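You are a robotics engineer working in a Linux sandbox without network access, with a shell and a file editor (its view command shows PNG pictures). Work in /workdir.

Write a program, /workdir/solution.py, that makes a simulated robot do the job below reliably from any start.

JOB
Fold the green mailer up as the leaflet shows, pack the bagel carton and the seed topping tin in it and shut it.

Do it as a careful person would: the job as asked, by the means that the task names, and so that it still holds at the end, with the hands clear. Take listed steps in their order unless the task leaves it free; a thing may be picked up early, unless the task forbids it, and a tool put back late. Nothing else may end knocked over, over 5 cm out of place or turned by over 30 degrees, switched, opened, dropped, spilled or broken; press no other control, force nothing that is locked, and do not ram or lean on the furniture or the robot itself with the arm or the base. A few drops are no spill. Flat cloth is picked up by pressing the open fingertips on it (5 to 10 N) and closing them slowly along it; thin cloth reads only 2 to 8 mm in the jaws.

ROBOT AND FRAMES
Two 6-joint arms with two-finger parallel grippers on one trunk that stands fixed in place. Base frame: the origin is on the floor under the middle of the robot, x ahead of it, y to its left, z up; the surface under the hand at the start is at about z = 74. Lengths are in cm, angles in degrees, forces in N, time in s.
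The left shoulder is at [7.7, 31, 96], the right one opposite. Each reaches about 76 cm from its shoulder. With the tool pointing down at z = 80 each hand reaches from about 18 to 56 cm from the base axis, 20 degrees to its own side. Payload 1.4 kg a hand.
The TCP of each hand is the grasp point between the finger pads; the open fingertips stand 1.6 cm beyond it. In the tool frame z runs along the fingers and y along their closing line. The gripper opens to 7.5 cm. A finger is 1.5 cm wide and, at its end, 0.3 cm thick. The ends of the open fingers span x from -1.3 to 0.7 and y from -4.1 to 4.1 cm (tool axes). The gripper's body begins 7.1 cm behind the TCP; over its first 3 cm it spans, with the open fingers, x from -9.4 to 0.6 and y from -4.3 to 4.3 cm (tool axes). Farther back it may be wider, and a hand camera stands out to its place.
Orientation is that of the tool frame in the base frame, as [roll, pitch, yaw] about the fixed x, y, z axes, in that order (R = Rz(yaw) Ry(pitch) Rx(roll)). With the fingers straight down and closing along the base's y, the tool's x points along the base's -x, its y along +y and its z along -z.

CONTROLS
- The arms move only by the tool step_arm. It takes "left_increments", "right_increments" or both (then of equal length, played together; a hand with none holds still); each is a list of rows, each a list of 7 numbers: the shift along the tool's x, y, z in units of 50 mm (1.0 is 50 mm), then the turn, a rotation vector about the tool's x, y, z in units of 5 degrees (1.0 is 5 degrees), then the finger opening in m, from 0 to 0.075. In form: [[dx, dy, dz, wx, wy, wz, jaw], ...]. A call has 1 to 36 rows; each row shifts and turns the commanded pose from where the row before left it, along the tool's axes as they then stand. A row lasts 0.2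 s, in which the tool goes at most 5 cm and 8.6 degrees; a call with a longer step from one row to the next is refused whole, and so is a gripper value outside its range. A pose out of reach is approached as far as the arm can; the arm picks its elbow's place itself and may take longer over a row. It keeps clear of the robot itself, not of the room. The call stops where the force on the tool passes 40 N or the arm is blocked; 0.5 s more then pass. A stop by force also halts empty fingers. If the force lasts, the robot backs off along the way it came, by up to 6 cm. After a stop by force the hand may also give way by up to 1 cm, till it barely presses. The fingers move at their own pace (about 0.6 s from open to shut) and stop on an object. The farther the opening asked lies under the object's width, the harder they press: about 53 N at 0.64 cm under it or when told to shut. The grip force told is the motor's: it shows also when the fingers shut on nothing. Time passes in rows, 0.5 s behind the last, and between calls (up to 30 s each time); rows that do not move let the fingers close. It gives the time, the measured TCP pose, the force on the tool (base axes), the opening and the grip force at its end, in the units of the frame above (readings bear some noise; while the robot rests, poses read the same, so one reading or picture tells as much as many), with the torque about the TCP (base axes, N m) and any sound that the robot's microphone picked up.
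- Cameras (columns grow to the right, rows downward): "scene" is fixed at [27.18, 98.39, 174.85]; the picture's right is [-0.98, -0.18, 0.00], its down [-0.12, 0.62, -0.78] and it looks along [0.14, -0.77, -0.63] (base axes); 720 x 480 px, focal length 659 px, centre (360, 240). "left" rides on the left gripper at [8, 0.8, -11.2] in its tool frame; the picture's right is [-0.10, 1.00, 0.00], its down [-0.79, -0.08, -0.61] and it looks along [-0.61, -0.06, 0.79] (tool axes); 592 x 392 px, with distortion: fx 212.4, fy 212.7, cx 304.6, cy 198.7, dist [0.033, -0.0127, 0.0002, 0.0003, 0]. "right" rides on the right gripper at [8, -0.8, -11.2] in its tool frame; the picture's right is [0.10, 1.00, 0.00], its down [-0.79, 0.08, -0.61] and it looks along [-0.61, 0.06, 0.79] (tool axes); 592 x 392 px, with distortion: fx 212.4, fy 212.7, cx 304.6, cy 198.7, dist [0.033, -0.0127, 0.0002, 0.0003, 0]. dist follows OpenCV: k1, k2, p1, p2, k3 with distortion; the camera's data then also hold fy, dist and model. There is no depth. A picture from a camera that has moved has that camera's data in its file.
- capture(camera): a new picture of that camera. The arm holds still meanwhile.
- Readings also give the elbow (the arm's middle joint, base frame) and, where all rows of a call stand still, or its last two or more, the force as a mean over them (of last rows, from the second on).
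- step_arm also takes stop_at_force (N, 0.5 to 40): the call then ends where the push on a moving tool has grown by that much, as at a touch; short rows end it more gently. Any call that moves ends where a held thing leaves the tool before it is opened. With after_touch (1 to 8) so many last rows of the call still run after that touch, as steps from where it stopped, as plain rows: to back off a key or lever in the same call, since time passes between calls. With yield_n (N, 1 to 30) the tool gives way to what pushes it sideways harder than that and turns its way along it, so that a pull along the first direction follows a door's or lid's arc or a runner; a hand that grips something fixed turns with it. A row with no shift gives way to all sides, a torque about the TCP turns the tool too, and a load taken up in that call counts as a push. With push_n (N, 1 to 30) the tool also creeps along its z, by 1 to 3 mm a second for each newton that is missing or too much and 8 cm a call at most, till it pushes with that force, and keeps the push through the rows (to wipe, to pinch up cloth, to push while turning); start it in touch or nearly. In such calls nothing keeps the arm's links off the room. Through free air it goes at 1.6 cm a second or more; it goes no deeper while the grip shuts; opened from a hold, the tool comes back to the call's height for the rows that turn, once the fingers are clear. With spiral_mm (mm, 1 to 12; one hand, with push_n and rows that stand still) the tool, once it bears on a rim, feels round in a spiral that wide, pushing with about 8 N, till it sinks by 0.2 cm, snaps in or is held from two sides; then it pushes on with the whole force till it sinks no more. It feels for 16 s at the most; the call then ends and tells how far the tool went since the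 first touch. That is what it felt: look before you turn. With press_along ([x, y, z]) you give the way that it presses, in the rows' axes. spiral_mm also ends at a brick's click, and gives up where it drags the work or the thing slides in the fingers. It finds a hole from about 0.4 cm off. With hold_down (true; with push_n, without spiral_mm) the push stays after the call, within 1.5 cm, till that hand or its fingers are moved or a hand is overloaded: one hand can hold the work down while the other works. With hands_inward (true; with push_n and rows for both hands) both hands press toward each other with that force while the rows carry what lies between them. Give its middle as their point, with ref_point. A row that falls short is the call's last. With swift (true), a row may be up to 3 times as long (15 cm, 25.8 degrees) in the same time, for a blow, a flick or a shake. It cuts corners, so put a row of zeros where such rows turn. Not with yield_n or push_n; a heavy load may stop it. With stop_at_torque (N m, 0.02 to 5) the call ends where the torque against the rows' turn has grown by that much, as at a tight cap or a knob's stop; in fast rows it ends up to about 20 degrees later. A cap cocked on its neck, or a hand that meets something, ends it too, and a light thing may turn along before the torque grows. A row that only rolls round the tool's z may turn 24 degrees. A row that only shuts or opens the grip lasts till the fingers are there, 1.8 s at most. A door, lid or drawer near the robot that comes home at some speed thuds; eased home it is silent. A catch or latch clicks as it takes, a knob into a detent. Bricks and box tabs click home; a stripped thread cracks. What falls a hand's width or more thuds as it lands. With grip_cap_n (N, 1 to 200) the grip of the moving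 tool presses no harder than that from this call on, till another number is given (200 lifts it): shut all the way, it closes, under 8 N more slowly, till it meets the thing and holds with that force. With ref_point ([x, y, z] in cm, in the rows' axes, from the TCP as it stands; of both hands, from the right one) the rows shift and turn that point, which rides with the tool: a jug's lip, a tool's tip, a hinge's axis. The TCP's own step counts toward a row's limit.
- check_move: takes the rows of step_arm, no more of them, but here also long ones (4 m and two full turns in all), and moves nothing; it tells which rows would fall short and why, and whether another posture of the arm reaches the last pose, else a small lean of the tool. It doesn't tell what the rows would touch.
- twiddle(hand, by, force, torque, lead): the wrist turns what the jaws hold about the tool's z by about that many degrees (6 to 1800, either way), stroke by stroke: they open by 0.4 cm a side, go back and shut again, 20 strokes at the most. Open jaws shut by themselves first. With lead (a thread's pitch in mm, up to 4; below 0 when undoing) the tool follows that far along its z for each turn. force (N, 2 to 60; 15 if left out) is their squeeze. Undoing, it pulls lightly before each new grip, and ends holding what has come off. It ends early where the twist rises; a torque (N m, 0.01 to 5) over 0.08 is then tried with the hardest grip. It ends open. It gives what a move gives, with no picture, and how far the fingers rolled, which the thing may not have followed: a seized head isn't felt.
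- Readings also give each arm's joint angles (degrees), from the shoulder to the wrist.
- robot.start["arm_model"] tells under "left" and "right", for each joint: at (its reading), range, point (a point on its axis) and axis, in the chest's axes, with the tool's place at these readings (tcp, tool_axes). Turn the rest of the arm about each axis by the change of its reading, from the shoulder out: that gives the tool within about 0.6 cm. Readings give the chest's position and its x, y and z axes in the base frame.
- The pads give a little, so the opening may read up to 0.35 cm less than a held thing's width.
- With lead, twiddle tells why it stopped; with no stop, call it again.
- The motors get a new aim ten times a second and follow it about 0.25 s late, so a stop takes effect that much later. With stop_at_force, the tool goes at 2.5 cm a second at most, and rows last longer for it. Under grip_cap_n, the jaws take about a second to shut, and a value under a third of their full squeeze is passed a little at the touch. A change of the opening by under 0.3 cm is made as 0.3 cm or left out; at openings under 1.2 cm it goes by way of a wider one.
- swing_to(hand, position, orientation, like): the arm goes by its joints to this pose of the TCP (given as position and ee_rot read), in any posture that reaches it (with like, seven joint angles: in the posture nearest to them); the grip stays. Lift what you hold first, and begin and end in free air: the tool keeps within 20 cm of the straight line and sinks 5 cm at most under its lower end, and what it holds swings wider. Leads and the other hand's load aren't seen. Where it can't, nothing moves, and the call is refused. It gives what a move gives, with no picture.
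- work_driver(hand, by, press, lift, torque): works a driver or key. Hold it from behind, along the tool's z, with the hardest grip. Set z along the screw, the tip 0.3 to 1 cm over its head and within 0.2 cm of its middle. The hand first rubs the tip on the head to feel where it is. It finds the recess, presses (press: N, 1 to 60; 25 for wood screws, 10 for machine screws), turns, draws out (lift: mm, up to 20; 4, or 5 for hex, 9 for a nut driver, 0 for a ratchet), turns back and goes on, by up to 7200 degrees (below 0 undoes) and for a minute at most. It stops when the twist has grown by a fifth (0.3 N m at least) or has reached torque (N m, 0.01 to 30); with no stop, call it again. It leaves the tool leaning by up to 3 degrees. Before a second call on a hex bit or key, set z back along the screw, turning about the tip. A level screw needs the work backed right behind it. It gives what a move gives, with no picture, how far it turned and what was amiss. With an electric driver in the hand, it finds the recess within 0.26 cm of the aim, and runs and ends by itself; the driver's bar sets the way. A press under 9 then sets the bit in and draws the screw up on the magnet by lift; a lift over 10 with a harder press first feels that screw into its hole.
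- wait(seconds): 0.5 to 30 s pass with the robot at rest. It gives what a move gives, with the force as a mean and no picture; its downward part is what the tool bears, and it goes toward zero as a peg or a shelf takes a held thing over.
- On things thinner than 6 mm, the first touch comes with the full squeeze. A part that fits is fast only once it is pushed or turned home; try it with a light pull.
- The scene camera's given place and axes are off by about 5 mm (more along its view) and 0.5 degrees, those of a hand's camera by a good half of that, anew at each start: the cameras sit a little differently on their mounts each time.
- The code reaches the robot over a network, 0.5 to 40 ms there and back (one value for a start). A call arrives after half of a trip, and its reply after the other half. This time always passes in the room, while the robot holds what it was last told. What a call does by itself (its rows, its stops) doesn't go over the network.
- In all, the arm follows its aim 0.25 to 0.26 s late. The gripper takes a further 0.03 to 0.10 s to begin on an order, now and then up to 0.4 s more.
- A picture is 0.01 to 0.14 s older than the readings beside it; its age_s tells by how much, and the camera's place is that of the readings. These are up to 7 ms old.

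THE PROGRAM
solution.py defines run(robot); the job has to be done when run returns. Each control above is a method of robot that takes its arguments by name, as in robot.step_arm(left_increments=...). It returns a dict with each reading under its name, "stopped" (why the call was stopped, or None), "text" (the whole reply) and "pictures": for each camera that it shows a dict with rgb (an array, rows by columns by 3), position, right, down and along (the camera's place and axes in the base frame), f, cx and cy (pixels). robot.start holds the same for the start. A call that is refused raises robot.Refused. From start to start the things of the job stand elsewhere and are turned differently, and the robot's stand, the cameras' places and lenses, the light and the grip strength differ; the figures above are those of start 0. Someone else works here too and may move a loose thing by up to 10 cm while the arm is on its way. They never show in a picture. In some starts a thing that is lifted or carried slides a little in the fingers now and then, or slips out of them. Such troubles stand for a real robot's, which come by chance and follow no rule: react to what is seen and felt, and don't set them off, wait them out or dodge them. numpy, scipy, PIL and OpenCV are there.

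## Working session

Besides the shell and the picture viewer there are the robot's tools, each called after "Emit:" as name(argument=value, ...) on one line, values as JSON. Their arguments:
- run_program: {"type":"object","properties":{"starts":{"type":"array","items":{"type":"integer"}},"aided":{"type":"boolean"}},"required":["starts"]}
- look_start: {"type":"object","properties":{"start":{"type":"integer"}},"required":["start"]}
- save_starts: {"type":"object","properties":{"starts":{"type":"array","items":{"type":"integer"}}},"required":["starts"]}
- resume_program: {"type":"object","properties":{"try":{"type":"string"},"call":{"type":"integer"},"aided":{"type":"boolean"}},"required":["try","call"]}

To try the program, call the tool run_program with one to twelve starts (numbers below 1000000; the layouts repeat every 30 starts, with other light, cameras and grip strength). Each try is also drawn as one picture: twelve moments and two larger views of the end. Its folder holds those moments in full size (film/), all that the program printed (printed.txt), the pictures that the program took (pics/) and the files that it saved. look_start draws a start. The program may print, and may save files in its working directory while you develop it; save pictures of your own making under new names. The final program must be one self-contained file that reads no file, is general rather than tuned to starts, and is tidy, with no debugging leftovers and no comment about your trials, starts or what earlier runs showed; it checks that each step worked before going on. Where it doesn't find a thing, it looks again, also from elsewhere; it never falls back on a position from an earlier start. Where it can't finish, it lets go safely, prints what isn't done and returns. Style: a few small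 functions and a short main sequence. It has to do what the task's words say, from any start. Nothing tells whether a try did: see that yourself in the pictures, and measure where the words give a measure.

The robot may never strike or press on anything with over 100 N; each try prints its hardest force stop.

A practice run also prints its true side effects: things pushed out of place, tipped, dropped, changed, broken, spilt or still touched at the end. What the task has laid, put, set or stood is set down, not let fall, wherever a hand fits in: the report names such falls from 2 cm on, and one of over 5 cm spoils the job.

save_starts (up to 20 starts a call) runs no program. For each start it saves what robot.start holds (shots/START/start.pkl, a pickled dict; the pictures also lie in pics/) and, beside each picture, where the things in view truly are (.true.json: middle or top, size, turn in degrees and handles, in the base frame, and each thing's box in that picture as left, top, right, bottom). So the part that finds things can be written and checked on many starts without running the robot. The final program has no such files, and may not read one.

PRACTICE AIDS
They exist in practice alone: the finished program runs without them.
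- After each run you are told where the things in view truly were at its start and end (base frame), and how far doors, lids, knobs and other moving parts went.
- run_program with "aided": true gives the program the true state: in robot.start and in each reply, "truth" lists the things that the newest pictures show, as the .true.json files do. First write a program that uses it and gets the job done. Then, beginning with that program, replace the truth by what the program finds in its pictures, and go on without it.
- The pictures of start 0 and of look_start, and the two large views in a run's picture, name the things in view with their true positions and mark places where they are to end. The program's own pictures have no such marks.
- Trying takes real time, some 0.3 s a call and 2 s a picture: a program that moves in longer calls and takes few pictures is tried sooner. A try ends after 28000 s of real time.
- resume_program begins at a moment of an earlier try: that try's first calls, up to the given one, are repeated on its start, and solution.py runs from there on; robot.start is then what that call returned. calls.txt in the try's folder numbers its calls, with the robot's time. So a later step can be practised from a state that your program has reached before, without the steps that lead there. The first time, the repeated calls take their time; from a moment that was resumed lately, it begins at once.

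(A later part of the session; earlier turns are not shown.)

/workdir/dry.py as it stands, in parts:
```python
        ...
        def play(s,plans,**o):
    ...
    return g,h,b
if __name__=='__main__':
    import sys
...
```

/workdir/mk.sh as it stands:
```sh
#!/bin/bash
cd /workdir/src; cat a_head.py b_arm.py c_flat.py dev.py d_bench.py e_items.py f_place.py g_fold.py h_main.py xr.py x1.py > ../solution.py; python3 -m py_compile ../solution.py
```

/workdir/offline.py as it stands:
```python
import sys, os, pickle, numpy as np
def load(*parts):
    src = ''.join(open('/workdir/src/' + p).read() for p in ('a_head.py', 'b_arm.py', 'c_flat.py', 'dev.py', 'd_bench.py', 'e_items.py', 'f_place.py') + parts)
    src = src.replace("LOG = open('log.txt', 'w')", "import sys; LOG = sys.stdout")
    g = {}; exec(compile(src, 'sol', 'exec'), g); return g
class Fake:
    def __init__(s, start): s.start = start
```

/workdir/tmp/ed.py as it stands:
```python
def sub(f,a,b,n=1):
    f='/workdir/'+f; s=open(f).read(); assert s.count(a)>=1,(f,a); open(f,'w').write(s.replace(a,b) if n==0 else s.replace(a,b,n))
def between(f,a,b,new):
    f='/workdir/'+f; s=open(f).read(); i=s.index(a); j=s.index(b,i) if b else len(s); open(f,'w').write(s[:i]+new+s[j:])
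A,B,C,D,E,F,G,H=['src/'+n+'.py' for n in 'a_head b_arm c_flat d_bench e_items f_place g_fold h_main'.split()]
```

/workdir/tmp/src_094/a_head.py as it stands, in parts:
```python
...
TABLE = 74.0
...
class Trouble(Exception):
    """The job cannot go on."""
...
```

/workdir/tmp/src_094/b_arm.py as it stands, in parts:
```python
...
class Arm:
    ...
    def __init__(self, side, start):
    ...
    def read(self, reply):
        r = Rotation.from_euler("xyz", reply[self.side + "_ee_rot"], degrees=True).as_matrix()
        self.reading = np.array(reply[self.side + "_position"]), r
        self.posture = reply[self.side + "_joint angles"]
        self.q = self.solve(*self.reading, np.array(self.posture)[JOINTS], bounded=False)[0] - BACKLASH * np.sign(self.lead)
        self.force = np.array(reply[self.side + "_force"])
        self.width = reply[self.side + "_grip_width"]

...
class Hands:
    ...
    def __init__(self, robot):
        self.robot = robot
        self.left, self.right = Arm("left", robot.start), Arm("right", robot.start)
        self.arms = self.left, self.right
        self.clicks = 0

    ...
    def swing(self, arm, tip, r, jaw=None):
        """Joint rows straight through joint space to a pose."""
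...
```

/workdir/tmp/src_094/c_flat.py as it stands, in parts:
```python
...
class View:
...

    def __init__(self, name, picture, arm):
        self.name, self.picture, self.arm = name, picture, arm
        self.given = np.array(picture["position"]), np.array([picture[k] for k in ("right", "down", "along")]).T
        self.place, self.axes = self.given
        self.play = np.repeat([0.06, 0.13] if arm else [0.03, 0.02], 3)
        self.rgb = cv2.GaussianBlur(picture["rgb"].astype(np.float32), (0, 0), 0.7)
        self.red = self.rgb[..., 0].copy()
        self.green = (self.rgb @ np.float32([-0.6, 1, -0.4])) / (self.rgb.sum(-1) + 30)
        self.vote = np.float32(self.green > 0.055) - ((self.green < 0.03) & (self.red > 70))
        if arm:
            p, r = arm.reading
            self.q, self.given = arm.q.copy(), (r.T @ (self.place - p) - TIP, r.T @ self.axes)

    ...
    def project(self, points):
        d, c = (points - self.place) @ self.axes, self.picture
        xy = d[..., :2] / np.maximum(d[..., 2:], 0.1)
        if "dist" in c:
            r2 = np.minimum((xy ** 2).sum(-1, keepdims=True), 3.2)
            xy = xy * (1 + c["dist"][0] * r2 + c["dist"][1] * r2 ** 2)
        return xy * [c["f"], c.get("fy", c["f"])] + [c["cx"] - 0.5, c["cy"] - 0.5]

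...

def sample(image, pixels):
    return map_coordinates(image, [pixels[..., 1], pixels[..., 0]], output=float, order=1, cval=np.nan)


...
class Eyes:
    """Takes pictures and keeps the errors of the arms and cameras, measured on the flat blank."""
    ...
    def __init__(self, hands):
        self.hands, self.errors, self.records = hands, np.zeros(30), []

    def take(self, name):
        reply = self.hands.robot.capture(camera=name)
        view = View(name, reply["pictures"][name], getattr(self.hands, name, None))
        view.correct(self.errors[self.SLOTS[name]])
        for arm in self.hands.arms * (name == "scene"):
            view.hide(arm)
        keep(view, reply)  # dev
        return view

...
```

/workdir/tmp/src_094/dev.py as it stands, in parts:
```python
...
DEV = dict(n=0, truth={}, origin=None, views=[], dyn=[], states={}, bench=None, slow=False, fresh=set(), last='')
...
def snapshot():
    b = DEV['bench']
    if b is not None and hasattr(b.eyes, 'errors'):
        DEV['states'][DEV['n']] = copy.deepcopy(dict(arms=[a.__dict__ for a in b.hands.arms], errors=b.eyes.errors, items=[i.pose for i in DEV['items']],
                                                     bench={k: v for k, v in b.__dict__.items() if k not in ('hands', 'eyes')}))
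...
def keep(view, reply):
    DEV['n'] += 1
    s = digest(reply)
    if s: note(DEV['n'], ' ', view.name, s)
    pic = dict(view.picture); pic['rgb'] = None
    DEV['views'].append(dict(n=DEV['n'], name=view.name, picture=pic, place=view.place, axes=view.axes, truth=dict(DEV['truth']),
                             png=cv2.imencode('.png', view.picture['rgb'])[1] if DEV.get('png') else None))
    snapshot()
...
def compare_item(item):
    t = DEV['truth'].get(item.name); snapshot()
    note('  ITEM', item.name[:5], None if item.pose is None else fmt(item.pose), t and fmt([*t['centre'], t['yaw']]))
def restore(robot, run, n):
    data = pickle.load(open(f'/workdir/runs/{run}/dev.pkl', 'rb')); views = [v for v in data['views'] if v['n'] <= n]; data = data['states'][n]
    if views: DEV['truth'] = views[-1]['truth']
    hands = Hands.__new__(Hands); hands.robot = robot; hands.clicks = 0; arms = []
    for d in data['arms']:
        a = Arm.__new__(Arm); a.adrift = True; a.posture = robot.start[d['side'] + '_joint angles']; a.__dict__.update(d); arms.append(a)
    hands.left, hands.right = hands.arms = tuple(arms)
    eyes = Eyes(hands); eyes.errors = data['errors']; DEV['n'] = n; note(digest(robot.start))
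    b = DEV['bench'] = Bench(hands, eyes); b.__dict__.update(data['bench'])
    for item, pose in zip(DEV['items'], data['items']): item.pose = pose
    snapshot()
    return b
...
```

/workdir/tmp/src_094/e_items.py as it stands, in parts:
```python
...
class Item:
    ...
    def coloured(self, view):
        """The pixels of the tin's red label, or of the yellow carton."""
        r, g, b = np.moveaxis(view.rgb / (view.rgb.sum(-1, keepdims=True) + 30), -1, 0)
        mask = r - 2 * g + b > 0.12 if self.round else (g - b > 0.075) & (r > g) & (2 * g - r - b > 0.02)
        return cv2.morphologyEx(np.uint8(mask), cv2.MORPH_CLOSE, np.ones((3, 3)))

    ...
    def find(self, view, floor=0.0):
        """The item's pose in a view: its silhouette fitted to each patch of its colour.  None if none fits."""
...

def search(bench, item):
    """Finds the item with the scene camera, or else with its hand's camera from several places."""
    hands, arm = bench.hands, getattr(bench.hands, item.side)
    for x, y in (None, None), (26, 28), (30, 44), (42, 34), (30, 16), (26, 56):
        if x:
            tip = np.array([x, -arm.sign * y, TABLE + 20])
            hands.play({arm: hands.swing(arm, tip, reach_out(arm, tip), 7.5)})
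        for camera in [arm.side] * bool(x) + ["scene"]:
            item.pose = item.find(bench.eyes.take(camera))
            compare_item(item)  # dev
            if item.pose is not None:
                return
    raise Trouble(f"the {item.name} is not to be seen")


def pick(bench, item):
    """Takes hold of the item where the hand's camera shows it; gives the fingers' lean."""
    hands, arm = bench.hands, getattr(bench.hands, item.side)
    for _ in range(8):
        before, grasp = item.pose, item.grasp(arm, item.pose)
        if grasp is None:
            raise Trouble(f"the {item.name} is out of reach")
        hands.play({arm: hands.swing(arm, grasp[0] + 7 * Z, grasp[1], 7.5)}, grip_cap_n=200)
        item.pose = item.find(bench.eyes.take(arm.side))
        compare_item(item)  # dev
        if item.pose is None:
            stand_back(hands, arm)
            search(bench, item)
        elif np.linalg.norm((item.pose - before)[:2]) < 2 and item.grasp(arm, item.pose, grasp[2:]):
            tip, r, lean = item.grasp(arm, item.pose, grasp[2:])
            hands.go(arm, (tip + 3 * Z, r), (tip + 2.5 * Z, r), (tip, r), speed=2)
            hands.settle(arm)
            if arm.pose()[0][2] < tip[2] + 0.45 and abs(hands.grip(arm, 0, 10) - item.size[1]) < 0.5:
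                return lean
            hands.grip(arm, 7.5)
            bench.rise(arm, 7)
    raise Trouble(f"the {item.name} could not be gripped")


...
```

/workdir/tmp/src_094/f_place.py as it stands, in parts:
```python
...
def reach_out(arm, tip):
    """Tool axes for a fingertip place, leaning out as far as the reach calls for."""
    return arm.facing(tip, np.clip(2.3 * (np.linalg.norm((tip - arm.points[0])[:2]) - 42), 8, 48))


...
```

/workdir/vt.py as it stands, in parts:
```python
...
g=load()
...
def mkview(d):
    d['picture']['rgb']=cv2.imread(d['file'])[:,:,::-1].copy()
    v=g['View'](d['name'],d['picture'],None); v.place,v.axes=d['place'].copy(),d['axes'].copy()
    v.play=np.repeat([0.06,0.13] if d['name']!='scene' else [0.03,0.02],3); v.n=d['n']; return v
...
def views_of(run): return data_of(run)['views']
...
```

```bash
cd /workdir && cat > tmp/col2.py <<'E'
import sys; sys.path.insert(0,'/workdir')
from vt import *
def white(rgb):
    v=rgb.reshape(-1,3).astype(float); sm=v.sum(1)
    br=v[(sm>=np.percentile(sm,70))&(v.max(1)<250)]
    return np.median(br/br.mean(1,keepdims=True),0)
runs=sorted(os.path.basename(d) for d in glob.glob('/workdir/runs/0[89]*') if os.path.exists(d+'/dev.pkl') and 'STAGE lay' in open(d+'/log.txt').read())
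out=[]
for run in runs[-26:]:
    d='/workdir/runs/'+run
    try: V=views_of(run)
    except Exception as e: print(run,'skip'); continue
    W={n:white(cv2.imread(f'{d}/pics/000_{n}.png')[:,:,::-1]) for n in ('scene','left','right')}
    stages={l.split()[1]:int(l.split()[2]) for l in open(d+'/log.txt') if l.startswith('STAGE')}
    S={}
    for v in V:
        if not (v['n']<stages.get('lbe',0) or stages.get('carton',1e9)<v['n']<stages.get('wings',0)): continue
        for nm in ('bagel carton','seed topping tin'):
            t=v['truth'].get(nm)
            if not t: continue
            view=mkview(v); c=np.array(t['centre']); top=c+[0,0,t['size'][2]/2]
            if nm[0]=='b':
                R=g['turn'](g['Z'],t['yaw']); pts=np.array([top+R@[a,b,0] for a in np.linspace(-5,5,21) for b in np.linspace(-2.2,2.2,9)])
            else: pts=np.array([top+[a,b,0] for a in np.linspace(-1.5,1.5,9) for b in np.linspace(-1.5,1.5,9)])
            if ((pts-view.place)@view.axes)[:,2].min()<3: continue
            px=view.project(pts); h,w=view.red.shape
            if px.min()<0 or px[:,0].max()>w-1 or px[:,1].max()>h-1: continue
            col=view.rgb[px[:,1].astype(int),px[:,0].astype(int)]/W[v['name']]
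            ch=col/(col.sum(1,keepdims=True)+30); m=np.median(ch,0)
            if nm[0]=='b' and m[1]-m[2]<0.04: continue
            if nm[0]=='s' and m[0]-m[1]<0.05: continue
            S.setdefault((nm[:4],v['name']),[]).append([m[0]-m[1],m[1]-m[2],2*m[1]-m[0]-m[2]])
    print(run,' | '.join(f"{k[0]} {k[1][0]} {len(s)} "+' '.join('%.2f..%.2f'%(a,b) for a,b in zip(np.min(s,0),np.max(s,0))) for k,s in sorted(S.items()) if (k[0],k[1]) in (('bage','left'),('bage','scene'),('seed','right'))))
E
python3 tmp/col2.py
```

```text
080_start8 bage l 7 0.00..0.04 0.10..0.14 0.06..0.11 | bage s 6 0.02..0.04 0.06..0.10 0.04..0.07 | seed r 11 0.25..0.35 0.02..0.04 -0.31..-0.24
080_start9 bage l 8 0.04..0.04 0.11..0.13 0.08..0.09 | bage s 8 0.04..0.04 0.12..0.12 0.08..0.09 | seed r 5 0.22..0.25 0.01..0.02 -0.23..-0.21
084_start1 bage l 8 -0.06..-0.01 0.11..0.13 0.13..0.16 | bage s 11 0.00..0.01 0.10..0.11 0.09..0.11 | seed r 3 0.28..0.31 0.02..0.02 -0.28..-0.26
084_start10 bage l 10 -0.01..0.04 0.11..0.13 0.07..0.11 | bage s 10 0.03..0.05 0.11..0.12 0.06..0.08 | seed r 5 0.30..0.32 0.02..0.03 -0.30..-0.28
084_start11 bage l 8 0.01..0.04 0.11..0.13 0.08..0.10 | bage s 6 0.04..0.07 0.09..0.12 0.02..0.08 | seed r 8 0.21..0.34 0.02..0.03 -0.31..-0.20
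084_start2 bage l 10 0.01..0.05 0.11..0.14 0.06..0.10 | bage s 2 0.04..0.04 0.12..0.12 0.09..0.09 | seed r 8 0.14..0.31 0.01..0.04 -0.28..-0.13
084_start4 bage l 12 0.03..0.05 0.11..0.13 0.08..0.09 | bage s 5 0.04..0.04 0.10..0.11 0.07..0.07 | seed r 12 0.13..0.34 0.00..0.03 -0.31..-0.13
084_start9 bage l 11 0.00..0.05 0.12..0.14 0.08..0.11 | bage s 8 0.04..0.05 0.12..0.12 0.07..0.09 | seed r 8 0.24..0.32 0.01..0.03 -0.28..-0.23
085_start12 
085_start13 bage l 11 0.02..0.04 0.11..0.13 0.07..0.10 | bage s 7 0.03..0.04 0.07..0.12 0.03..0.09 | seed r 11 0.28..0.33 0.02..0.04 -0.31..-0.26
085_start14 bage l 6 0.01..0.04 0.11..0.13 0.08..0.10 | bage s 6 0.04..0.05 0.09..0.12 0.04..0.08 | seed r 6 0.24..0.35 0.02..0.04 -0.31..-0.22
085_start15 bage l 9 0.01..0.05 0.11..0.13 0.06..0.10 | bage s 4 0.04..0.05 0.10..0.12 0.05..0.08 | seed r 6 0.10..0.33 0.01..0.04 -0.30..-0.09
085_start16 bage l 7 0.04..0.06 0.09..0.13 0.03..0.08 | bage s 6 0.03..0.04 0.11..0.11 0.07..0.08 | seed r 3 0.20..0.31 0.02..0.03 -0.28..-0.18
085_start17 bage l 8 0.03..0.05 0.12..0.14 0.08..0.10 | bage s 9 0.04..0.05 0.11..0.12 0.07..0.08 | seed r 10 0.29..0.36 0.02..0.04 -0.31..-0.27
092_start12 bage l 4 0.03..0.04 0.12..0.12 0.08..0.09 | bage s 4 0.03..0.04 0.12..0.12 0.08..0.09 | seed r 3 0.14..0.30 0.02..0.03 -0.27..-0.12
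092_start13 bage l 10 0.03..0.04 0.11..0.14 0.07..0.10 | bage s 7 0.03..0.06 0.07..0.13 0.01..0.09 | seed r 11 0.29..0.34 0.02..0.04 -0.31..-0.27
092_start15 bage l 10 -0.00..0.05 0.11..0.13 0.07..0.11 | bage s 4 0.04..0.04 0.11..0.12 0.07..0.09 | seed r 8 0.23..0.34 0.02..0.04 -0.30..-0.21
092_start16 bage l 10 0.01..0.07 0.09..0.14 0.02..0.10 | bage s 8 0.03..0.04 0.07..0.11 0.03..0.08 | seed r 5 0.20..0.34 0.02..0.04 -0.30..-0.18
092_start18 bage l 4 0.04..0.05 0.11..0.12 0.06..0.08 | bage s 5 0.03..0.04 0.11..0.11 0.07..0.08 | seed r 7 0.18..0.31 0.02..0.02 -0.29..-0.17
092_start19 bage l 11 0.02..0.05 0.10..0.14 0.06..0.10 | bage s 3 0.04..0.06 0.09..0.11 0.03..0.07 | seed r 12 0.19..0.33 0.01..0.04 -0.29..-0.17
094_start21 bage l 10 0.00..0.05 0.11..0.14 0.08..0.11 | bage s 5 0.03..0.05 0.06..0.12 0.03..0.09 | seed r 10 0.17..0.34 0.02..0.04 -0.30..-0.16
094_start22 bage l 10 0.02..0.04 0.12..0.13 0.08..0.09 | bage s 3 0.03..0.04 0.09..0.10 0.05..0.07 | seed r 7 0.23..0.32 0.02..0.03 -0.29..-0.21
094_start23 bage l 22 -0.00..0.05 0.11..0.13 0.06..0.11 | bage s 2 0.03..0.04 0.11..0.13 0.07..0.09 | seed r 12 0.23..0.32 0.02..0.03 -0.30..-0.20
094_start24 bage l 8 0.01..0.05 0.12..0.14 0.07..0.10 | seed r 11 0.13..0.36 0.01..0.04 -0.32..-0.12
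094_start25 bage l 6 0.01..0.04 0.11..0.13 0.08..0.10 | bage s 2 0.03..0.04 0.12..0.12 0.08..0.08 | seed r 5 0.21..0.34 0.01..0.03 -0.31..-0.19
094_start26 bage l 10 0.02..0.05 0.10..0.14 0.05..0.10 | bage s 11 0.02..0.04 0.08..0.12 0.06..0.09 | seed r 9 0.21..0.35 0.02..0.03 -0.32..-0.20
```

```bash
cd /workdir && cat > tmp/col3.py <<'E'
import sys; sys.path.insert(0,'/workdir')
from vt import *
import re
from multiprocessing import Pool
cv2.setNumThreads(1)
def white(rgb):
    v=rgb.reshape(-1,3).astype(float); sm=v.sum(1)
    br=v[(sm>=np.percentile(sm,70))&(v.max(1)<250)]
    return np.median(br/br.mean(1,keepdims=True),0)
runs=sorted(os.path.basename(d) for d in glob.glob('/workdir/runs/0[89]*') if os.path.exists(d+'/dev.pkl') and 'STAGE lay' in open(d+'/log.txt').read())
Item=g['Item']
def variant(k):
    def coloured(self, view):
        r, gg, b = np.moveaxis(view.rgb / (view.rgb.sum(-1, keepdims=True) + 30), -1, 0)
        if self.round: mask = r - 2 * gg + b > 0.12
        elif k==0: mask=(gg - b > 0.075) & (r > gg) & (2 * gg - r - b > 0.02)
        elif k==1: mask=(gg - b > 0.07) & (r - b > 0.05) & (2 * gg - r - b > 0.02)
        elif k==2: mask=(gg - b > 0.06) & (r - b > 0.03) & (2 * gg - r - b > 0.035)
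        return cv2.morphologyEx(np.uint8(mask), cv2.MORPH_CLOSE, np.ones((3, 3)))
    return coloured
CASTS=[(1,1,1),(0.92,1,1.08),(1.08,1,0.92),(1,1.05,1),(1,0.95,1)]
VAR=[(0,False),(1,False),(2,False),(1,True),(2,True)]
def job(run):
    d='/workdir/runs/'+run; V={v['n']:v for v in views_of(run)}; res=[]; last=None
    for l in open(d+'/log.txt'):
        m=re.match(r'(\d+) ',l)
        if m: last=int(m[1])
    # views used for items
    lines=open(d+'/log.txt').read().split('\n'); stages={l.split()[1]:int(l.split()[2]) for l in lines if l.startswith('STAGE')}
    todo=[]
    for n,v in V.items():
        t=v['truth'].get('bagel carton')
        if not t or v['name']=='right': continue
        if not (n<stages.get('lbe',0) or stages.get('carton',1e9)<n<stages.get('tin',0)): continue
        if t['centre'][2]>75.7 or (v['name']=='scene' and n>25): continue
        todo.append(v)
    for v in todo[::2]:
        t=v['truth']['bagel carton']; view=mkview(v); raw=view.rgb.copy(); it=Item('c',(11.8,5.6,2.2),'left')
        px=view.project(np.array(t['centre'],float)); h,w=view.red.shape
        inside=20<px[0]<w-20 and 20<px[1]<h-20
        W0=white(cv2.imread(f"{d}/pics/000_{v['name']}.png")[:,:,::-1]); row=[]
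        for cast in CASTS:
            for k,wb in VAR:
                if wb and cast!=(1,1,1): row.append(row[VAR.index((k,wb))]); continue
                view.rgb=(raw*np.float32(cast) if not wb else raw/np.float32(W0)); Item.coloured=variant(k)
                p=it.find(view,t['centre'][2]-75.1)
                row.append(np.nan if p is None else np.linalg.norm(p[:2]-t['centre'][:2]))
        res.append((run,v['n'],v['name'],inside,row))
    return res
if __name__=='__main__':
    with Pool(os.cpu_count()) as p: R=sum(p.map(job,runs[-24:]),[])
    pickle.dump(R,open('/workdir/tmp/col3.pkl','wb'))
    E=np.array([r[4] for r in R]).reshape(len(R),len(CASTS),len(VAR))
    print(len(R),sum(r[3] for r in R))
    for i,c in enumerate(CASTS):
        print(c,'found',(E[:,i]<2.5).sum(0),'false',(E[:,i]>=2.5).sum(0))
E
nproc; time python3 tmp/col3.py
```

```text
2
222 160
(1, 1, 1) found [143 156 156 156 155] false [2 2 2 3 2]
(0.92, 1, 1.08) found [121 157 156 156 155] false [3 2 2 3 2]
(1.08, 1, 0.92) found [156 151 128 156 155] false [ 2 16 44  3  2]
(1, 1.05, 1) found [127 157 158 156 155] false [13  8 13  3  2]
(1, 0.95, 1) found [148 149 125 156 155] false [3 2 3 3 2]
real	1m10.243s
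user	2m17.027s
sys	0m0.349s
```

```bash
cd /workdir && python3 - <<'E'
import pickle,numpy as np
np.set_printoptions(precision=1,suppress=True,linewidth=200)
R=pickle.load(open('tmp/col3.pkl','rb'))
for r in R:
    e=np.array(r[4]).reshape(5,5)
    if (e[0,3:]>=2.5).any() or (r[3] and np.isnan(e[0,3:]).any()): print(r[:4],e[0])
print()
for r in R:
    e=np.array(r[4]).reshape(5,5)
    if (e[2,1]>=2.5): print(r[:4],e[2])
E=np.array([r[4] for r in R]).reshape(len(R),5,5)
ok=(E[:,0]<2.5).all(1); print(np.mean(E[ok,0],0)*10)
E
```

```text
('084_start2', 7, 'left', np.True_) [0.5 0.4 nan nan nan]
('085_start14', 2, 'scene', np.True_) [nan nan nan nan nan]
('085_start16', 13, 'left', np.True_) [4.3 4.2 4.2 4.3 4.2]
('092_start12', 2, 'scene', np.True_) [nan nan nan nan nan]
('092_start16', 13, 'left', np.True_) [4.2 4.2 4.2 4.3 4.2]
('092_start18', 13, 'left', np.True_) [2.4 2.5 2.4 2.5 2.4]
('092_start19', 2, 'scene', np.True_) [nan nan nan nan nan]
('094_start21', 2, 'scene', np.True_) [nan nan nan nan nan]
('094_start22', 2, 'scene', np.True_) [nan nan nan nan nan]
('094_start23', 2, 'scene', np.True_) [nan nan nan nan nan]
('094_start25', 7, 'left', np.True_) [nan nan nan nan nan]
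('094_start25', 59, 'left', np.True_) [nan nan nan nan nan]

('085_start13', 13, 'left', np.False_) [ nan 35.2 35.4  nan  nan]
('085_start13', 54, 'left', np.False_) [ nan 33.8 48.4  nan  nan]
('085_start14', 7, 'left', np.True_) [ 0.7 58.4 59.2  0.6  0.7]
('085_start14', 18, 'left', np.False_) [ nan 57.2 57.1  nan  nan]
('085_start14', 39, 'left', np.False_) [ nan 63.2 62.9  nan  nan]
('085_start14', 51, 'left', np.False_) [ nan 62.9 21.   nan  nan]
('085_start16', 7, 'left', np.True_) [ 1.2 36.8 37.7  1.4  1.4]
('085_start16', 13, 'left', np.True_) [4.2 4.5 4.3 4.3 4.2]
('085_start16', 51, 'left', np.False_) [ nan 45.5  nan  nan  nan]
('092_start13', 13, 'left', np.False_) [ nan 35.1 35.5  nan  nan]
('092_start13', 54, 'left', np.False_) [ nan 33.7 48.3  nan  nan]
('092_start16', 7, 'left', np.True_) [ 1.  36.7 37.4  1.3  1.3]
('092_start16', 13, 'left', np.True_) [4.1 4.2 4.4 4.3 4.2]
('092_start16', 39, 'left', np.True_) [ 0.2 40.  39.8  0.3  0.3]
('092_start16', 47, 'left', np.True_) [ 0.1 41.7 41.4  0.1  0.2]
('094_start23', 2, 'scene', np.True_) [ nan 34.2 45.1  nan  nan]
[4.3 4.3 4.3 4.2 4.2]
```

```bash
cd /workdir/tmp && cat > p1.py <<'E'
from ed import *
sub(C,'''    def __init__(self, name, picture, arm):
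        self.name''','''    def __init__(self, name, picture, arm, white):
        self.name''')
sub(C,'cv2.GaussianBlur(picture["rgb"].astype(np.float32), (0, 0), 0.7)','cv2.GaussianBlur(picture["rgb"] / white, (0, 0), 0.7)')
sub(C,'''def sample(image, pixels):''','''def white_in(picture):
    """A camera's colour cast, from the brightest part of its picture."""
    rgb = picture["rgb"].reshape(-1, 3) + 1.0
    rgb = rgb[rgb.sum(1) >= np.percentile(rgb.sum(1), 70)]
    return np.float32(np.median(rgb / rgb.mean(1, keepdims=True), 0).clip(0.86, 1.14))


def sample(image, pixels):''')
sub(C,'''        self.hands, self.errors, self.records = hands, np.zeros(30), []
''','''        self.hands, self.errors, self.records = hands, np.zeros(30), []
        self.white = {name: white_in(picture) for name, picture in hands.robot.start["pictures"].items()}
''')
sub(C,'getattr(self.hands, name, None))','getattr(self.hands, name, None), self.white[name])')
sub(E,'(g - b > 0.075) & (r > g) & (2 * g - r - b > 0.02)','(g - b > 0.07) & (r - b > 0.05) & (2 * g - r - b > 0.02)')
sub('src/dev.py',"errors=b.eyes.errors, items","errors=b.eyes.errors, white=b.eyes.white, items")
sub('src/dev.py',"eyes = Eyes(hands); eyes.errors = data['errors'];","robot.start.setdefault('pictures', {}); eyes = Eyes(hands); eyes.white = data.get('white') or {k: np.ones(3, np.float32) for k in Eyes.SLOTS}; eyes.errors = data['errors'];")
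sub('vt.py',"d['picture'],None)","d['picture'],None,d.get('white',np.ones(3,np.float32)))")
sub('src/dev.py',"name=view.name, picture=pic,","name=view.name, white=DEV['bench'].eyes.white[view.name], picture=pic,")
between(E,'def search(','def pick(','''def search(bench, item):
    """Finds the item with the scene camera, or else with its hand's camera from several places."""
    hands, arm = bench.hands, getattr(bench.hands, item.side)

    def seen(camera):
        item.pose = item.find(bench.eyes.take(camera))
        compare_item(item)  # dev
        return item.pose is not None
    if seen("scene"):
        return
    for x, y in (26, 28), (30, 44), (42, 34), (30, 16), (26, 56):
        tip = np.array([x, -arm.sign * y, TABLE + 20])
        hands.play({arm: hands.swing(arm, tip, reach_out(arm, tip), 7.5)})
        if seen(arm.side) or seen("scene"):
            return
    raise Trouble(f"the {item.name} is not to be seen")


''')
E
python3 p1.py && cd .. && ./mk.sh && python3 - <<'E'
import sys; sys.path.insert(0,'/workdir')
from vt import *
for s in range(30):
    st=pickle.load(open(f'/workdir/shots/{s}/start.pkl','rb'))
    print(s,[g['white_in'](p) for p in st['pictures'].values()], (st['pictures']['scene']['rgb']/g['white_in'](st['pictures']['scene'])).dtype) if s%4==3 else 0
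E
```

```text
3 [array([1.07, 1.  , 0.93], dtype=float32), array([1.05, 1.01, 0.94], dtype=float32), array([1.04, 1.  , 0.95], dtype=float32)] float32
7 [array([1.03, 1.01, 0.96], dtype=float32), array([1.03, 1.01, 0.96], dtype=float32), array([1.04, 1.01, 0.95], dtype=float32)] float32
11 [array([0.99, 1.  , 1.01], dtype=float32), array([0.97, 1.  , 1.02], dtype=float32), array([1.  , 0.99, 1.01], dtype=float32)] float32
15 [array([1.  , 1.02, 0.99], dtype=float32), array([1.03, 1.  , 0.97], dtype=float32), array([1.  , 1.01, 0.99], dtype=float32)] float32
19 [array([0.97, 1.01, 1.02], dtype=float32), array([1.03, 1.01, 0.96], dtype=float32), array([1.05, 1.  , 0.96], dtype=float32)] float32
23 [array([1.07, 1.  , 0.93], dtype=float32), array([1.03, 1.  , 0.97], dtype=float32), array([0.91, 1.02, 1.07], dtype=float32)] float32
27 [array([1.03, 1.  , 0.97], dtype=float32), array([1.04, 1.  , 0.96], dtype=float32), array([1., 1., 1.], dtype=float32)] float32
```

Emit:
run_program(starts=[27,28,29,12,18,9], aided=true)

```text
start 27: the program ran to its end; ended at 542 s after 430 calls; force stops 0; side effects: none; picture: runs/095_start27/film.png
truly, at the start (base frame, cm): green mailer middle [47.3, -17.5, 74.1], turned -44.0 degrees; bagel carton middle [49.2, 20.6, 75.1], turned 158.0 degrees; green mailer inside top [47.6, -17.2, 74.3], turned -44.0 degrees; seed topping tin middle [46.5, -41.7, 74.8], turned -79.0 degrees; green mailer right front ear middle [49.7, -31.7, 74.1], turned to -0.0 degrees (shut 90.0, open 0.0); green mailer front wall middle [41.2, -23.8, 74.1], turned to 0.0 degrees (shut 90.0, open 0.0)
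truly, at the end (base frame, cm): green mailer right wall top middle [39.1, -9.2, 80.5], turned to 79.2 degrees (shut 90.0, open 0.0); green mailer left wall top middle [39.4, 8.9, 80.5], turned to 80.2 degrees (shut 90.0, open 0.0); green mailer right outer wall middle [39.1, -9.5, 77.3], turned to 89.7 degrees (shut 90.0, open 0.0); green mailer right inner wall middle [39.1, -8.8, 77.5], turned to 100.0 degrees (shut 90.0, open 0.0); green mailer left outer wall middle [39.4, 9.2, 77.3], turned to 89.6 degrees (shut 90.0, open 0.0); green mailer left inner wall middle [39.4, 8.5, 77.5], turned to 99.1 degrees (shut 90.0, open 0.0); green mailer lid middle [39.3, -0.2, 80.2], turned to 91.4 degrees (shut 90.0, open 0.0); green mailer tuck flap middle [33.9, -0.1, 77.2], turned to 88.1 degrees (shut 90.0, open 0.0); green mailer front wall middle [33.6, -0.1, 77.3], turned to 89.3 degrees (shut 90.0, open 0.0)
truly, parts that move: green mailer right front ear turns from 90 (shut) to 0 (open) degrees: -0 at the start, -65.1 to 172 on the way, 89.5 at the end; green mailer front wall turns from 90 (shut) to 0 (open) degrees: 0 at the start, 0 to 157.6 on the way, 89.3 at the end; green mailer left front ear turns from 90 (shut) to 0 (open) degrees: -0 at the start, -65.1 to 172 on the way, 89.5 at the end; green mailer right outer wall turns from 90 (shut) to 0 (open) degrees: -0 at the start, -0 to 90.4 on the way, 89.7 at the end; green mailer right wall top turns from 90 (shut) to 0 (open) degrees: 0 at the start, 0 to 90.5 on the way, 79.2 at the end; green mailer left outer wall turns from 90 (shut) to 0 (open) degrees: -0 at the start, -0 to 90.4 on the way, 89.6 at the end; green mailer right inner wall turns from 90 (shut) to 0 (open) degrees: 0 at the start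, 0 to 111.4 on the way, 100 at the end; green mailer left inner wall turns from 90 (shut) to 0 (open) degrees: 0 at the start, 0 to 108.2 on the way, 99.1 at the end
The mailer is folded, packed and shut.

start 28: the program ran to its end; ended at 519 s after 412 calls; force stops 0; side effects: none; picture: runs/095_start28/film.png
truly, at the start (base frame, cm): green mailer middle [41.9, -17.9, 74.1], turned 34.0 degrees; bagel carton middle [31.2, 18.8, 75.1], turned -90.0 degrees; green mailer inside top [41.7, -17.6, 74.3], turned 34.0 degrees; seed topping tin middle [28.7, -48.7, 74.8], turned -67.0 degrees; green mailer tuck flap middle [27.6, 3.4, 74.1], turned to -0.0 degrees (shut 90.0, open 0.0); green mailer lid middle [32.2, -3.4, 74.1], turned to -0.0 degrees (shut 90.0, open 0.0); green mailer left lid wing middle [23.4, -9.3, 74.1], turned to 0.0 degrees (shut 90.0, open 0.0); green mailer right lid wing middle [40.9, 2.5, 74.1], turned to 0.0 degrees (shut 90.0, open 0.0); green mailer back wall middle [37.0, -10.6, 74.1], turned to -0.0 degrees (shut 90.0, open 0.0); green mailer left back ear middle [27.5, -17.1, 74.1], turned to 0.0 degrees (shut 90.0, open 0.0); green mailer left front ear middle [37.2, -31.5, 74.1], turned to -0.0 degrees (shut 90.0, open 0.0); green mailer left inner wall middle [25.8, -28.7, 74.1], turned to 0.0 degrees (shut 90.0, open 0.0); green mailer left wall top middle [28.6, -26.8, 74.1], turned to 0.0 degrees (shut 90.0, open 0.0); green mailer right back ear middle [46.6, -4.3, 74.1], turned to 0.0 degrees (shut 90.0, open 0.0); green mailer left outer wall middle [31.5, -24.9, 74.1], turned to -0.0 degrees (shut 90.0, open 0.0); green mailer front wall middle [46.8, -25.2, 74.1], turned to 0.0 degrees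 (shut 90.0, open 0.0)
truly, at the end (base frame, cm): green mailer middle [39.1, 0.6, 74.1], turned -91.0 degrees; bagel carton middle [28.1, 33.0, 75.1], turned -3.0 degrees; seed topping tin middle [28.7, -48.7, 74.8], turned -67.0 degrees; green mailer right lid wing middle [44.7, -10.0, 86.0], turned to 0.9 degrees (shut 90.0, open 0.0); green mailer right wall top middle [39.0, -8.4, 80.5], turned to 79.0 degrees (shut 90.0, open 0.0); green mailer right outer wall middle [39.0, -8.8, 77.3], turned to 89.6 degrees (shut 90.0, open 0.0); green mailer right inner wall middle [39.0, -8.0, 77.5], turned to 100.2 degrees (shut 90.0, open 0.0); green mailer right back ear middle [42.2, -8.5, 77.2], turned to 89.5 degrees (shut 90.0, open 0.0); green mailer lid middle [44.9, 0.5, 85.9], turned to 0.2 degrees (shut 90.0, open 0.0); green mailer tuck flap middle [45.0, 0.5, 94.2], turned to -0.0 degrees (shut 90.0, open 0.0); green mailer front wall middle [33.4, 0.7, 77.3], turned to 89.0 degrees (shut 90.0, open 0.0); green mailer back wall middle [44.8, 0.5, 77.3], turned to 89.0 degrees (shut 90.0, open 0.0); green mailer left outer wall middle [39.2, 9.9, 77.3], turned to 89.6 degrees (shut 90.0, open 0.0); green mailer left wall top middle [39.2, 9.6, 80.5], turned to 80.3 degrees (shut 90.0, open 0.0); green mailer left inner wall middle [39.2, 9.2, 77.5], turned to 99.0 degrees (shut 90.0, open 0.0); green mailer left back ear middle [42.4, 9.6, 77.2], turned to 89.5 degrees (shut 90.0, open 0.0)
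truly, parts that move: green mailer tuck flap turns from 90 (shut) to 0 (open) degrees: -0 at the start, -0 to -0 on the way, -0 at the end; green mailer lid turns from 90 (shut) to 0 (open) degrees: -0 at the start, -1.2 to 0.2 on the way, 0.2 at the end; green mailer left lid wing turns from 90 (shut) to 0 (open) degrees: 0 at the start, 0 to 0.1 on the way, 0.1 at the end; green mailer right lid wing turns from 90 (shut) to 0 (open) degrees: 0 at the start, 0 to 0.9 on the way, 0.9 at the end; green mailer back wall turns from 90 (shut) to 0 (open) degrees: -0 at the start, -0.1 to 89.4 on the way, 89 at the end; green mailer left back ear turns from 90 (shut) to 0 (open) degrees: 0 at the start, 0 to 172 on the way, 89.5 at the end; green mailer left front ear turns from 90 (shut) to 0 (open) degrees: -0 at the start, -38.2 to 172 on the way, 89.5 at the end; green mailer left inner wall turns from 90 (shut) to 0 (open) degrees: 0 at the start, -0.1 to 103.6 on the way, 99 at the end
Trouble: an arm was stopped
Trouble: an arm was stopped
Trouble: an arm was stopped
Trouble: an arm was stopped
Not done: packing the carton, packing the tin, the lid's wings, shutting the lid

start 29: the program ran to its end; ended at 543 s after 423 calls; force stops 0; side effects: none; picture: runs/095_start29/film.png
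truly, at the start (base frame, cm): green mailer middle [44.3, -3.2, 74.1], turned -60.0 degrees; bagel carton middle [33.9, 27.6, 75.1], turned -98.0 degrees; green mailer inside top [44.6, -3.0, 74.3], turned -60.0 degrees; seed topping tin middle [49.5, -31.2, 74.8], turned 107.0 degrees; green mailer left front ear middle [31.0, 2.3, 74.2], turned to 0.0 degrees (shut 90.0, open 0.0); green mailer left inner wall middle [34.5, 13.5, 74.1], turned to 0.0 degrees (shut 90.0, open 0.0); green mailer left wall top middle [36.3, 10.6, 74.1], turned to 0.0 degrees (shut 90.0, open 0.0); green mailer left outer wall middle [38.0, 7.6, 74.1], turned to -0.0 degrees (shut 90.0, open 0.0); green mailer left back ear middle [46.0, 11.1, 74.1], turned to 0.0 degrees (shut 90.0, open 0.0); green mailer front wall middle [36.7, -7.6, 74.2], turned to 0.0 degrees (shut 90.0, open 0.0); green mailer back wall middle [51.9, 1.2, 74.1], turned to -0.0 degrees (shut 90.0, open 0.0); green mailer left lid wing middle [54.1, 14.6, 74.1], turned to 0.0 degrees (shut 90.0, open 0.0); green mailer right front ear middle [42.6, -17.5, 74.2], turned to -0.0 degrees (shut 90.0, open 0.0); green mailer lid middle [59.4, 5.5, 74.1], turned to -0.0 degrees (shut 90.0, open 0.0); green mailer right outer wall middle [50.6, -14.0, 74.2], turned to -0.0 degrees (shut 90.0, open 0.0)
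truly, at the end (base frame, cm): green mailer right wall top middle [39.8, -10.4, 80.5], turned to 79.0 degrees (shut 90.0, open 0.0); green mailer left wall top middle [39.4, 7.7, 80.5], turned to 80.8 degrees (shut 90.0, open 0.0); green mailer right outer wall middle [39.8, -10.7, 77.3], turned to 89.7 degrees (shut 90.0, open 0.0); green mailer left outer wall middle [39.4, 8.0, 77.3], turned to 89.6 degrees (shut 90.0, open 0.0); green mailer right inner wall middle [39.8, -10.0, 77.5], turned to 100.3 degrees (shut 90.0, open 0.0); green mailer left inner wall middle [39.4, 7.3, 77.5], turned to 98.5 degrees (shut 90.0, open 0.0); green mailer lid middle [39.6, -1.4, 80.2], turned to 91.4 degrees (shut 90.0, open 0.0); green mailer tuck flap middle [34.2, -1.5, 77.2], turned to 88.2 degrees (shut 90.0, open 0.0); green mailer front wall middle [33.9, -1.5, 77.3], turned to 89.3 degrees (shut 90.0, open 0.0); leaflet middle [79.5, -8.2, 87.3], turned -99.0 degrees
truly, parts that move: green mailer left front ear turns from 90 (shut) to 0 (open) degrees: 0 at the start, -47.3 to 172 on the way, 89.5 at the end; green mailer left inner wall turns from 90 (shut) to 0 (open) degrees: 0 at the start, 0 to 108.6 on the way, 98.5 at the end; green mailer left wall top turns from 90 (shut) to 0 (open) degrees: 0 at the start, 0 to 91.3 on the way, 80.8 at the end; green mailer left outer wall turns from 90 (shut) to 0 (open) degrees: -0 at the start, -0 to 90.4 on the way, 89.6 at the end; green mailer left back ear turns from 90 (shut) to 0 (open) degrees: 0 at the start, 0 to 172 on the way, 89.5 at the end; green mailer front wall turns from 90 (shut) to 0 (open) degrees: 0 at the start, 0 to 152.3 on the way, 89.3 at the end; green mailer back wall turns from 90 (shut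) to 0 (open) degrees: -0 at the start, -0 to 91 on the way, 91 at the end; green mailer left lid wing turns from 90 (shut) to 0 (open) degrees: 0 at the start, 0 to 172 on the way, 103 at the end
The mailer is folded, packed and shut.

start 12: the program ran to its end; ended at 662 s after 535 calls; force stops 0; side effects: none; picture: runs/095_start12/film.png
truly, at the start (base frame, cm): green mailer middle [35.0, -1.2, 74.1], turned -125.0 degrees; bagel carton middle [26.9, 26.4, 75.1], turned -73.0 degrees; green mailer inside top [35.4, -1.4, 74.3], turned -125.0 degrees; seed topping tin middle [33.9, -42.1, 74.8], turned 30.0 degrees; green mailer left front ear middle [34.6, 13.2, 74.1], turned to -0.0 degrees (shut 90.0, open 0.0); green mailer right back ear middle [35.5, -15.6, 74.1], turned to 0.0 degrees (shut 90.0, open 0.0); green mailer right lid wing middle [43.2, -19.9, 74.1], turned to 0.0 degrees (shut 90.0, open 0.0); green mailer front wall middle [27.9, 3.9, 74.1], turned to 0.0 degrees (shut 90.0, open 0.0); green mailer left outer wall middle [42.2, 9.0, 74.1], turned to -0.0 degrees (shut 90.0, open 0.0); green mailer left wall top middle [44.2, 11.9, 74.1], turned to 0.0 degrees (shut 90.0, open 0.0); green mailer right wall top middle [25.8, -14.2, 74.1], turned to 0.0 degrees (shut 90.0, open 0.0); green mailer right outer wall middle [27.8, -11.4, 74.1], turned to -0.0 degrees (shut 90.0, open 0.0); green mailer right inner wall middle [23.8, -17.0, 74.1], turned to 0.0 degrees (shut 90.0, open 0.0); green mailer left inner wall middle [46.2, 14.7, 74.1], turned to 0.0 degrees (shut 90.0, open 0.0); green mailer lid middle [49.3, -11.3, 74.1], turned to -0.0 degrees (shut 90.0, open 0.0); green mailer back wall middle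 [42.2, -6.3, 74.1], turned to -0.0 degrees (shut 90.0, open 0.0)
truly, at the end (base frame, cm): green mailer middle [52.5, 16.6, 74.1], turned -106.0 degrees; bagel carton middle [51.4, 15.9, 75.4], turned -104.0 degrees; green mailer inside top [52.8, 16.5, 74.3], turned -106.0 degrees; seed topping tin middle [51.6, 15.7, 77.3], turned 132.0 degrees; green mailer right lid wing middle [50.3, 9.2, 82.4], turned to 103.0 degrees (shut 90.0, open 0.0); green mailer right wall top middle [50.0, 7.9, 80.5], turned to 78.4 degrees (shut 90.0, open 0.0); green mailer left lid wing middle [54.4, 24.0, 82.4], turned to 102.1 degrees (shut 90.0, open 0.0); green mailer left wall top middle [54.9, 25.3, 80.5], turned to 79.9 degrees (shut 90.0, open 0.0); green mailer right outer wall middle [49.9, 7.6, 77.3], turned to 89.7 degrees (shut 90.0, open 0.0); green mailer right inner wall middle [50.1, 8.3, 77.5], turned to 100.8 degrees (shut 90.0, open 0.0); green mailer left outer wall middle [55.0, 25.6, 77.3], turned to 89.6 degrees (shut 90.0, open 0.0); green mailer lid middle [53.9, 16.2, 84.1], turned to 47.7 degrees (shut 90.0, open 0.0); green mailer tuck flap middle [47.2, 18.0, 88.0], turned to 34.8 degrees (shut 90.0, open 0.0); green mailer back wall middle [57.9, 15.1, 77.3], turned to 90.7 degrees (shut 90.0, open 0.0); green mailer front wall middle [47.0, 18.1, 77.3], turned to 89.8 degrees (shut 90.0, open 0.0); leaflet middle [76.6, -26.7, 87.3], turned -79.0 degrees
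truly, parts that move: green mailer left front ear turns from 90 (shut) to 0 (open) degrees: -0 at the start, -35.4 to 172 on the way, 89.5 at the end; green mailer right back ear turns from 90 (shut) to 0 (open) degrees: 0 at the start, 0 to 172 on the way, 89.5 at the end; green mailer right lid wing turns from 90 (shut) to 0 (open) degrees: 0 at the start, 0 to 172 on the way, 103 at the end; green mailer front wall turns from 90 (shut) to 0 (open) degrees: 0 at the start, 0 to 149.1 on the way, 89.8 at the end; green mailer left outer wall turns from 90 (shut) to 0 (open) degrees: -0 at the start, -0 to 90.4 on the way, 89.6 at the end; green mailer left wall top turns from 90 (shut) to 0 (open) degrees: 0 at the start, 0 to 92 on the way, 79.9 at the end; green mailer right wall top turns from 90 (shut) to 0 (open) degrees: 0 at the start, 0 to 88 on the way, 78.4 at the end; green mailer right outer wall turns from 90 (shut) to 0 (open) degrees: -0 at the start, -0 to 90.4 on the way, 89.7 at the end
Trouble: an arm was stopped
Trouble: the lid does not stay shut
Trouble: the lid does not stay shut
Trouble: the lid does not stay shut
Trouble: a place is out of reach
Not done: shutting the lid

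start 18: the program ran to its end; ended at 546 s after 437 calls; force stops 0; side effects: none; picture: runs/095_start18/film.png
truly, at the start (base frame, cm): green mailer middle [41.3, -10.3, 74.1], turned -115.0 degrees; bagel carton middle [32.3, 18.2, 75.1], turned -128.0 degrees; green mailer inside top [41.7, -10.5, 74.3], turned -115.0 degrees; seed topping tin middle [44.2, -33.4, 74.8], turned -66.0 degrees; green mailer right wall top middle [34.6, -24.8, 74.1], turned to 0.0 degrees (shut 90.0, open 0.0); green mailer right outer wall middle [36.1, -21.6, 74.1], turned to -0.0 degrees (shut 90.0, open 0.0); green mailer right inner wall middle [33.1, -27.9, 74.1], turned to 0.0 degrees (shut 90.0, open 0.0); green mailer right front ear middle [28.6, -17.1, 74.1], turned to -0.0 degrees (shut 90.0, open 0.0); green mailer left front ear middle [38.3, 3.8, 74.1], turned to -0.0 degrees (shut 90.0, open 0.0); green mailer right back ear middle [44.3, -24.4, 74.1], turned to 0.0 degrees (shut 90.0, open 0.0); green mailer front wall middle [33.4, -6.6, 74.1], turned to 0.0 degrees (shut 90.0, open 0.0); green mailer left outer wall middle [46.6, 1.0, 74.1], turned to -0.0 degrees (shut 90.0, open 0.0); green mailer left wall top middle [48.1, 4.2, 74.1], turned to 0.0 degrees (shut 90.0, open 0.0); green mailer left inner wall middle [49.5, 7.3, 74.1], turned to 0.0 degrees (shut 90.0, open 0.0); green mailer back wall middle [49.3, -14.0, 74.1], turned to -0.0 degrees (shut 90.0, open 0.0); green mailer right lid wing middle [52.7, -27.2, 74.1], turned to 0.0 degrees (shut 90.0, open 0.0)
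truly, at the end (base frame, cm): green mailer left wall top middle [38.5, 8.7, 80.5], turned to 79.9 degrees (shut 90.0, open 0.0); green mailer right wall top middle [37.7, -9.3, 80.5], turned to 78.6 degrees (shut 90.0, open 0.0); green mailer left outer wall middle [38.5, 9.1, 77.3], turned to 89.6 degrees (shut 90.0, open 0.0); green mailer right outer wall middle [37.7, -9.6, 77.3], turned to 89.7 degrees (shut 90.0, open 0.0); green mailer left inner wall middle [38.5, 8.4, 77.5], turned to 99.4 degrees (shut 90.0, open 0.0); green mailer right inner wall middle [37.8, -8.9, 77.5], turned to 100.6 degrees (shut 90.0, open 0.0); green mailer lid middle [38.2, -0.3, 80.2], turned to 91.4 degrees (shut 90.0, open 0.0); green mailer tuck flap middle [32.8, -0.1, 77.2], turned to 88.1 degrees (shut 90.0, open 0.0); green mailer front wall middle [32.4, 0.0, 77.3], turned to 89.3 degrees (shut 90.0, open 0.0); green mailer back wall middle [43.7, -0.5, 77.3], turned to 91.0 degrees (shut 90.0, open 0.0); leaflet middle [81.8, -17.0, 87.3], turned -89.0 degrees
truly, parts that move: green mailer right wall top turns from 90 (shut) to 0 (open) degrees: 0 at the start, 0 to 89 on the way, 78.6 at the end; green mailer right outer wall turns from 90 (shut) to 0 (open) degrees: -0 at the start, -0 to 90.4 on the way, 89.7 at the end; green mailer right inner wall turns from 90 (shut) to 0 (open) degrees: 0 at the start, 0 to 110.6 on the way, 100.6 at the end; green mailer right front ear turns from 90 (shut) to 0 (open) degrees: -0 at the start, -38.2 to 172 on the way, 89.5 at the end; green mailer left front ear turns from 90 (shut) to 0 (open) degrees: -0 at the start, -38.2 to 172 on the way, 89.5 at the end; green mailer right back ear turns from 90 (shut) to 0 (open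) degrees: 0 at the start, 0 to 172 on the way, 89.5 at the end; green mailer front wall turns from 90 (shut) to 0 (open) degrees: 0 at the start, 0 to 149.9 on the way, 89.3 at the end; green mailer left outer wall turns from 90 (shut) to 0 (open) degrees: -0 at the start, -0 to 90.4 on the way, 89.6 at the end
The mailer is folded, packed and shut.

start 9: the program ran to its end; ended at 555 s after 445 calls; force stops 0; side effects: none; picture: runs/095_start9/film.png
truly, at the start (base frame, cm): green mailer middle [47.8, 6.2, 74.1], turned -146.0 degrees; bagel carton middle [52.4, 29.0, 75.1], turned -24.0 degrees; green mailer inside top [48.0, 5.8, 74.3], turned -146.0 degrees; seed topping tin middle [50.5, -41.3, 74.8], turned -150.0 degrees; green mailer right front ear middle [33.4, 6.9, 74.1], turned to -0.0 degrees (shut 90.0, open 0.0); green mailer front wall middle [42.9, 13.4, 74.1], turned to 0.0 degrees (shut 90.0, open 0.0); green mailer right outer wall middle [37.5, -0.9, 74.1], turned to -0.0 degrees (shut 90.0, open 0.0); green mailer right wall top middle [34.6, -2.8, 74.1], turned to -0.0 degrees (shut 90.0, open 0.0); green mailer right inner wall middle [31.8, -4.7, 74.1], turned to -0.0 degrees (shut 90.0, open 0.0); green mailer left front ear middle [52.5, 19.8, 74.1], turned to -0.0 degrees (shut 90.0, open 0.0); green mailer right back ear middle [43.2, -7.5, 74.1], turned to 0.0 degrees (shut 90.0, open 0.0); green mailer back wall middle [52.8, -1.1, 74.1], turned to -0.0 degrees (shut 90.0, open 0.0); green mailer left outer wall middle [58.2, 13.2, 74.1], turned to -0.0 degrees (shut 90.0, open 0.0); green mailer left wall top middle [61.1, 15.1, 74.1], turned to 0.0 degrees (shut 90.0, open 0.0); green mailer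 left back ear middle [62.2, 5.4, 74.1], turned to 0.0 degrees (shut 90.0, open 0.0); green mailer right lid wing middle [48.9, -14.2, 74.1], turned to 0.0 degrees (shut 90.0, open 0.0)
truly, at the end (base frame, cm): green mailer right wall top middle [38.3, -9.4, 80.5], turned to 79.4 degrees (shut 90.0, open 0.0); green mailer left wall top middle [38.9, 8.6, 80.5], turned to 79.8 degrees (shut 90.0, open 0.0); green mailer right outer wall middle [38.3, -9.8, 77.3], turned to 89.7 degrees (shut 90.0, open 0.0); green mailer left outer wall middle [38.9, 8.9, 77.3], turned to 89.6 degrees (shut 90.0, open 0.0); green mailer right inner wall middle [38.3, -9.1, 77.5], turned to 99.8 degrees (shut 90.0, open 0.0); green mailer left inner wall middle [38.9, 8.2, 77.5], turned to 99.4 degrees (shut 90.0, open 0.0); green mailer lid middle [38.6, -0.4, 80.2], turned to 91.5 degrees (shut 90.0, open 0.0); green mailer tuck flap middle [33.2, -0.3, 77.2], turned to 88.1 degrees (shut 90.0, open 0.0); green mailer front wall middle [32.9, -0.2, 77.3], turned to 89.3 degrees (shut 90.0, open 0.0); green mailer back wall middle [44.2, -0.6, 77.3], turned to 90.9 degrees (shut 90.0, open 0.0)
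truly, parts that move: green mailer right front ear turns from 90 (shut) to 0 (open) degrees: -0 at the start, -44.1 to 172 on the way, 89.5 at the end; green mailer front wall turns from 90 (shut) to 0 (open) degrees: 0 at the start, 0 to 151.5 on the way, 89.3 at the end; green mailer right outer wall turns from 90 (shut) to 0 (open) degrees: -0 at the start, -0 to 90.4 on the way, 89.7 at the end; green mailer right wall top turns from 90 (shut) to 0 (open) degrees: -0 at the start, -0 to 92.1 on the way, 79.4 at the end; green mailer right inner wall turns from 90 (shut) to 0 (open) degrees: -0 at the start, -0 to 111.9 on the way, 99.8 at the end; green mailer left front ear turns from 90 (shut) to 0 (open) degrees: -0 at the start, -44.1 to 172 on the way, 89.5 at the end; green mailer right back ear turns from 90 (shut) to 0 (open) degrees: 0 at the start, 0 to 172 on the way, 89.5 at the end; green mailer back wall turns from 90 (shut) to 0 (open) degrees: -0 at the start, -0.2 to 90.9 on the way, 90.9 at the end
The mailer is folded, packed and shut.
```

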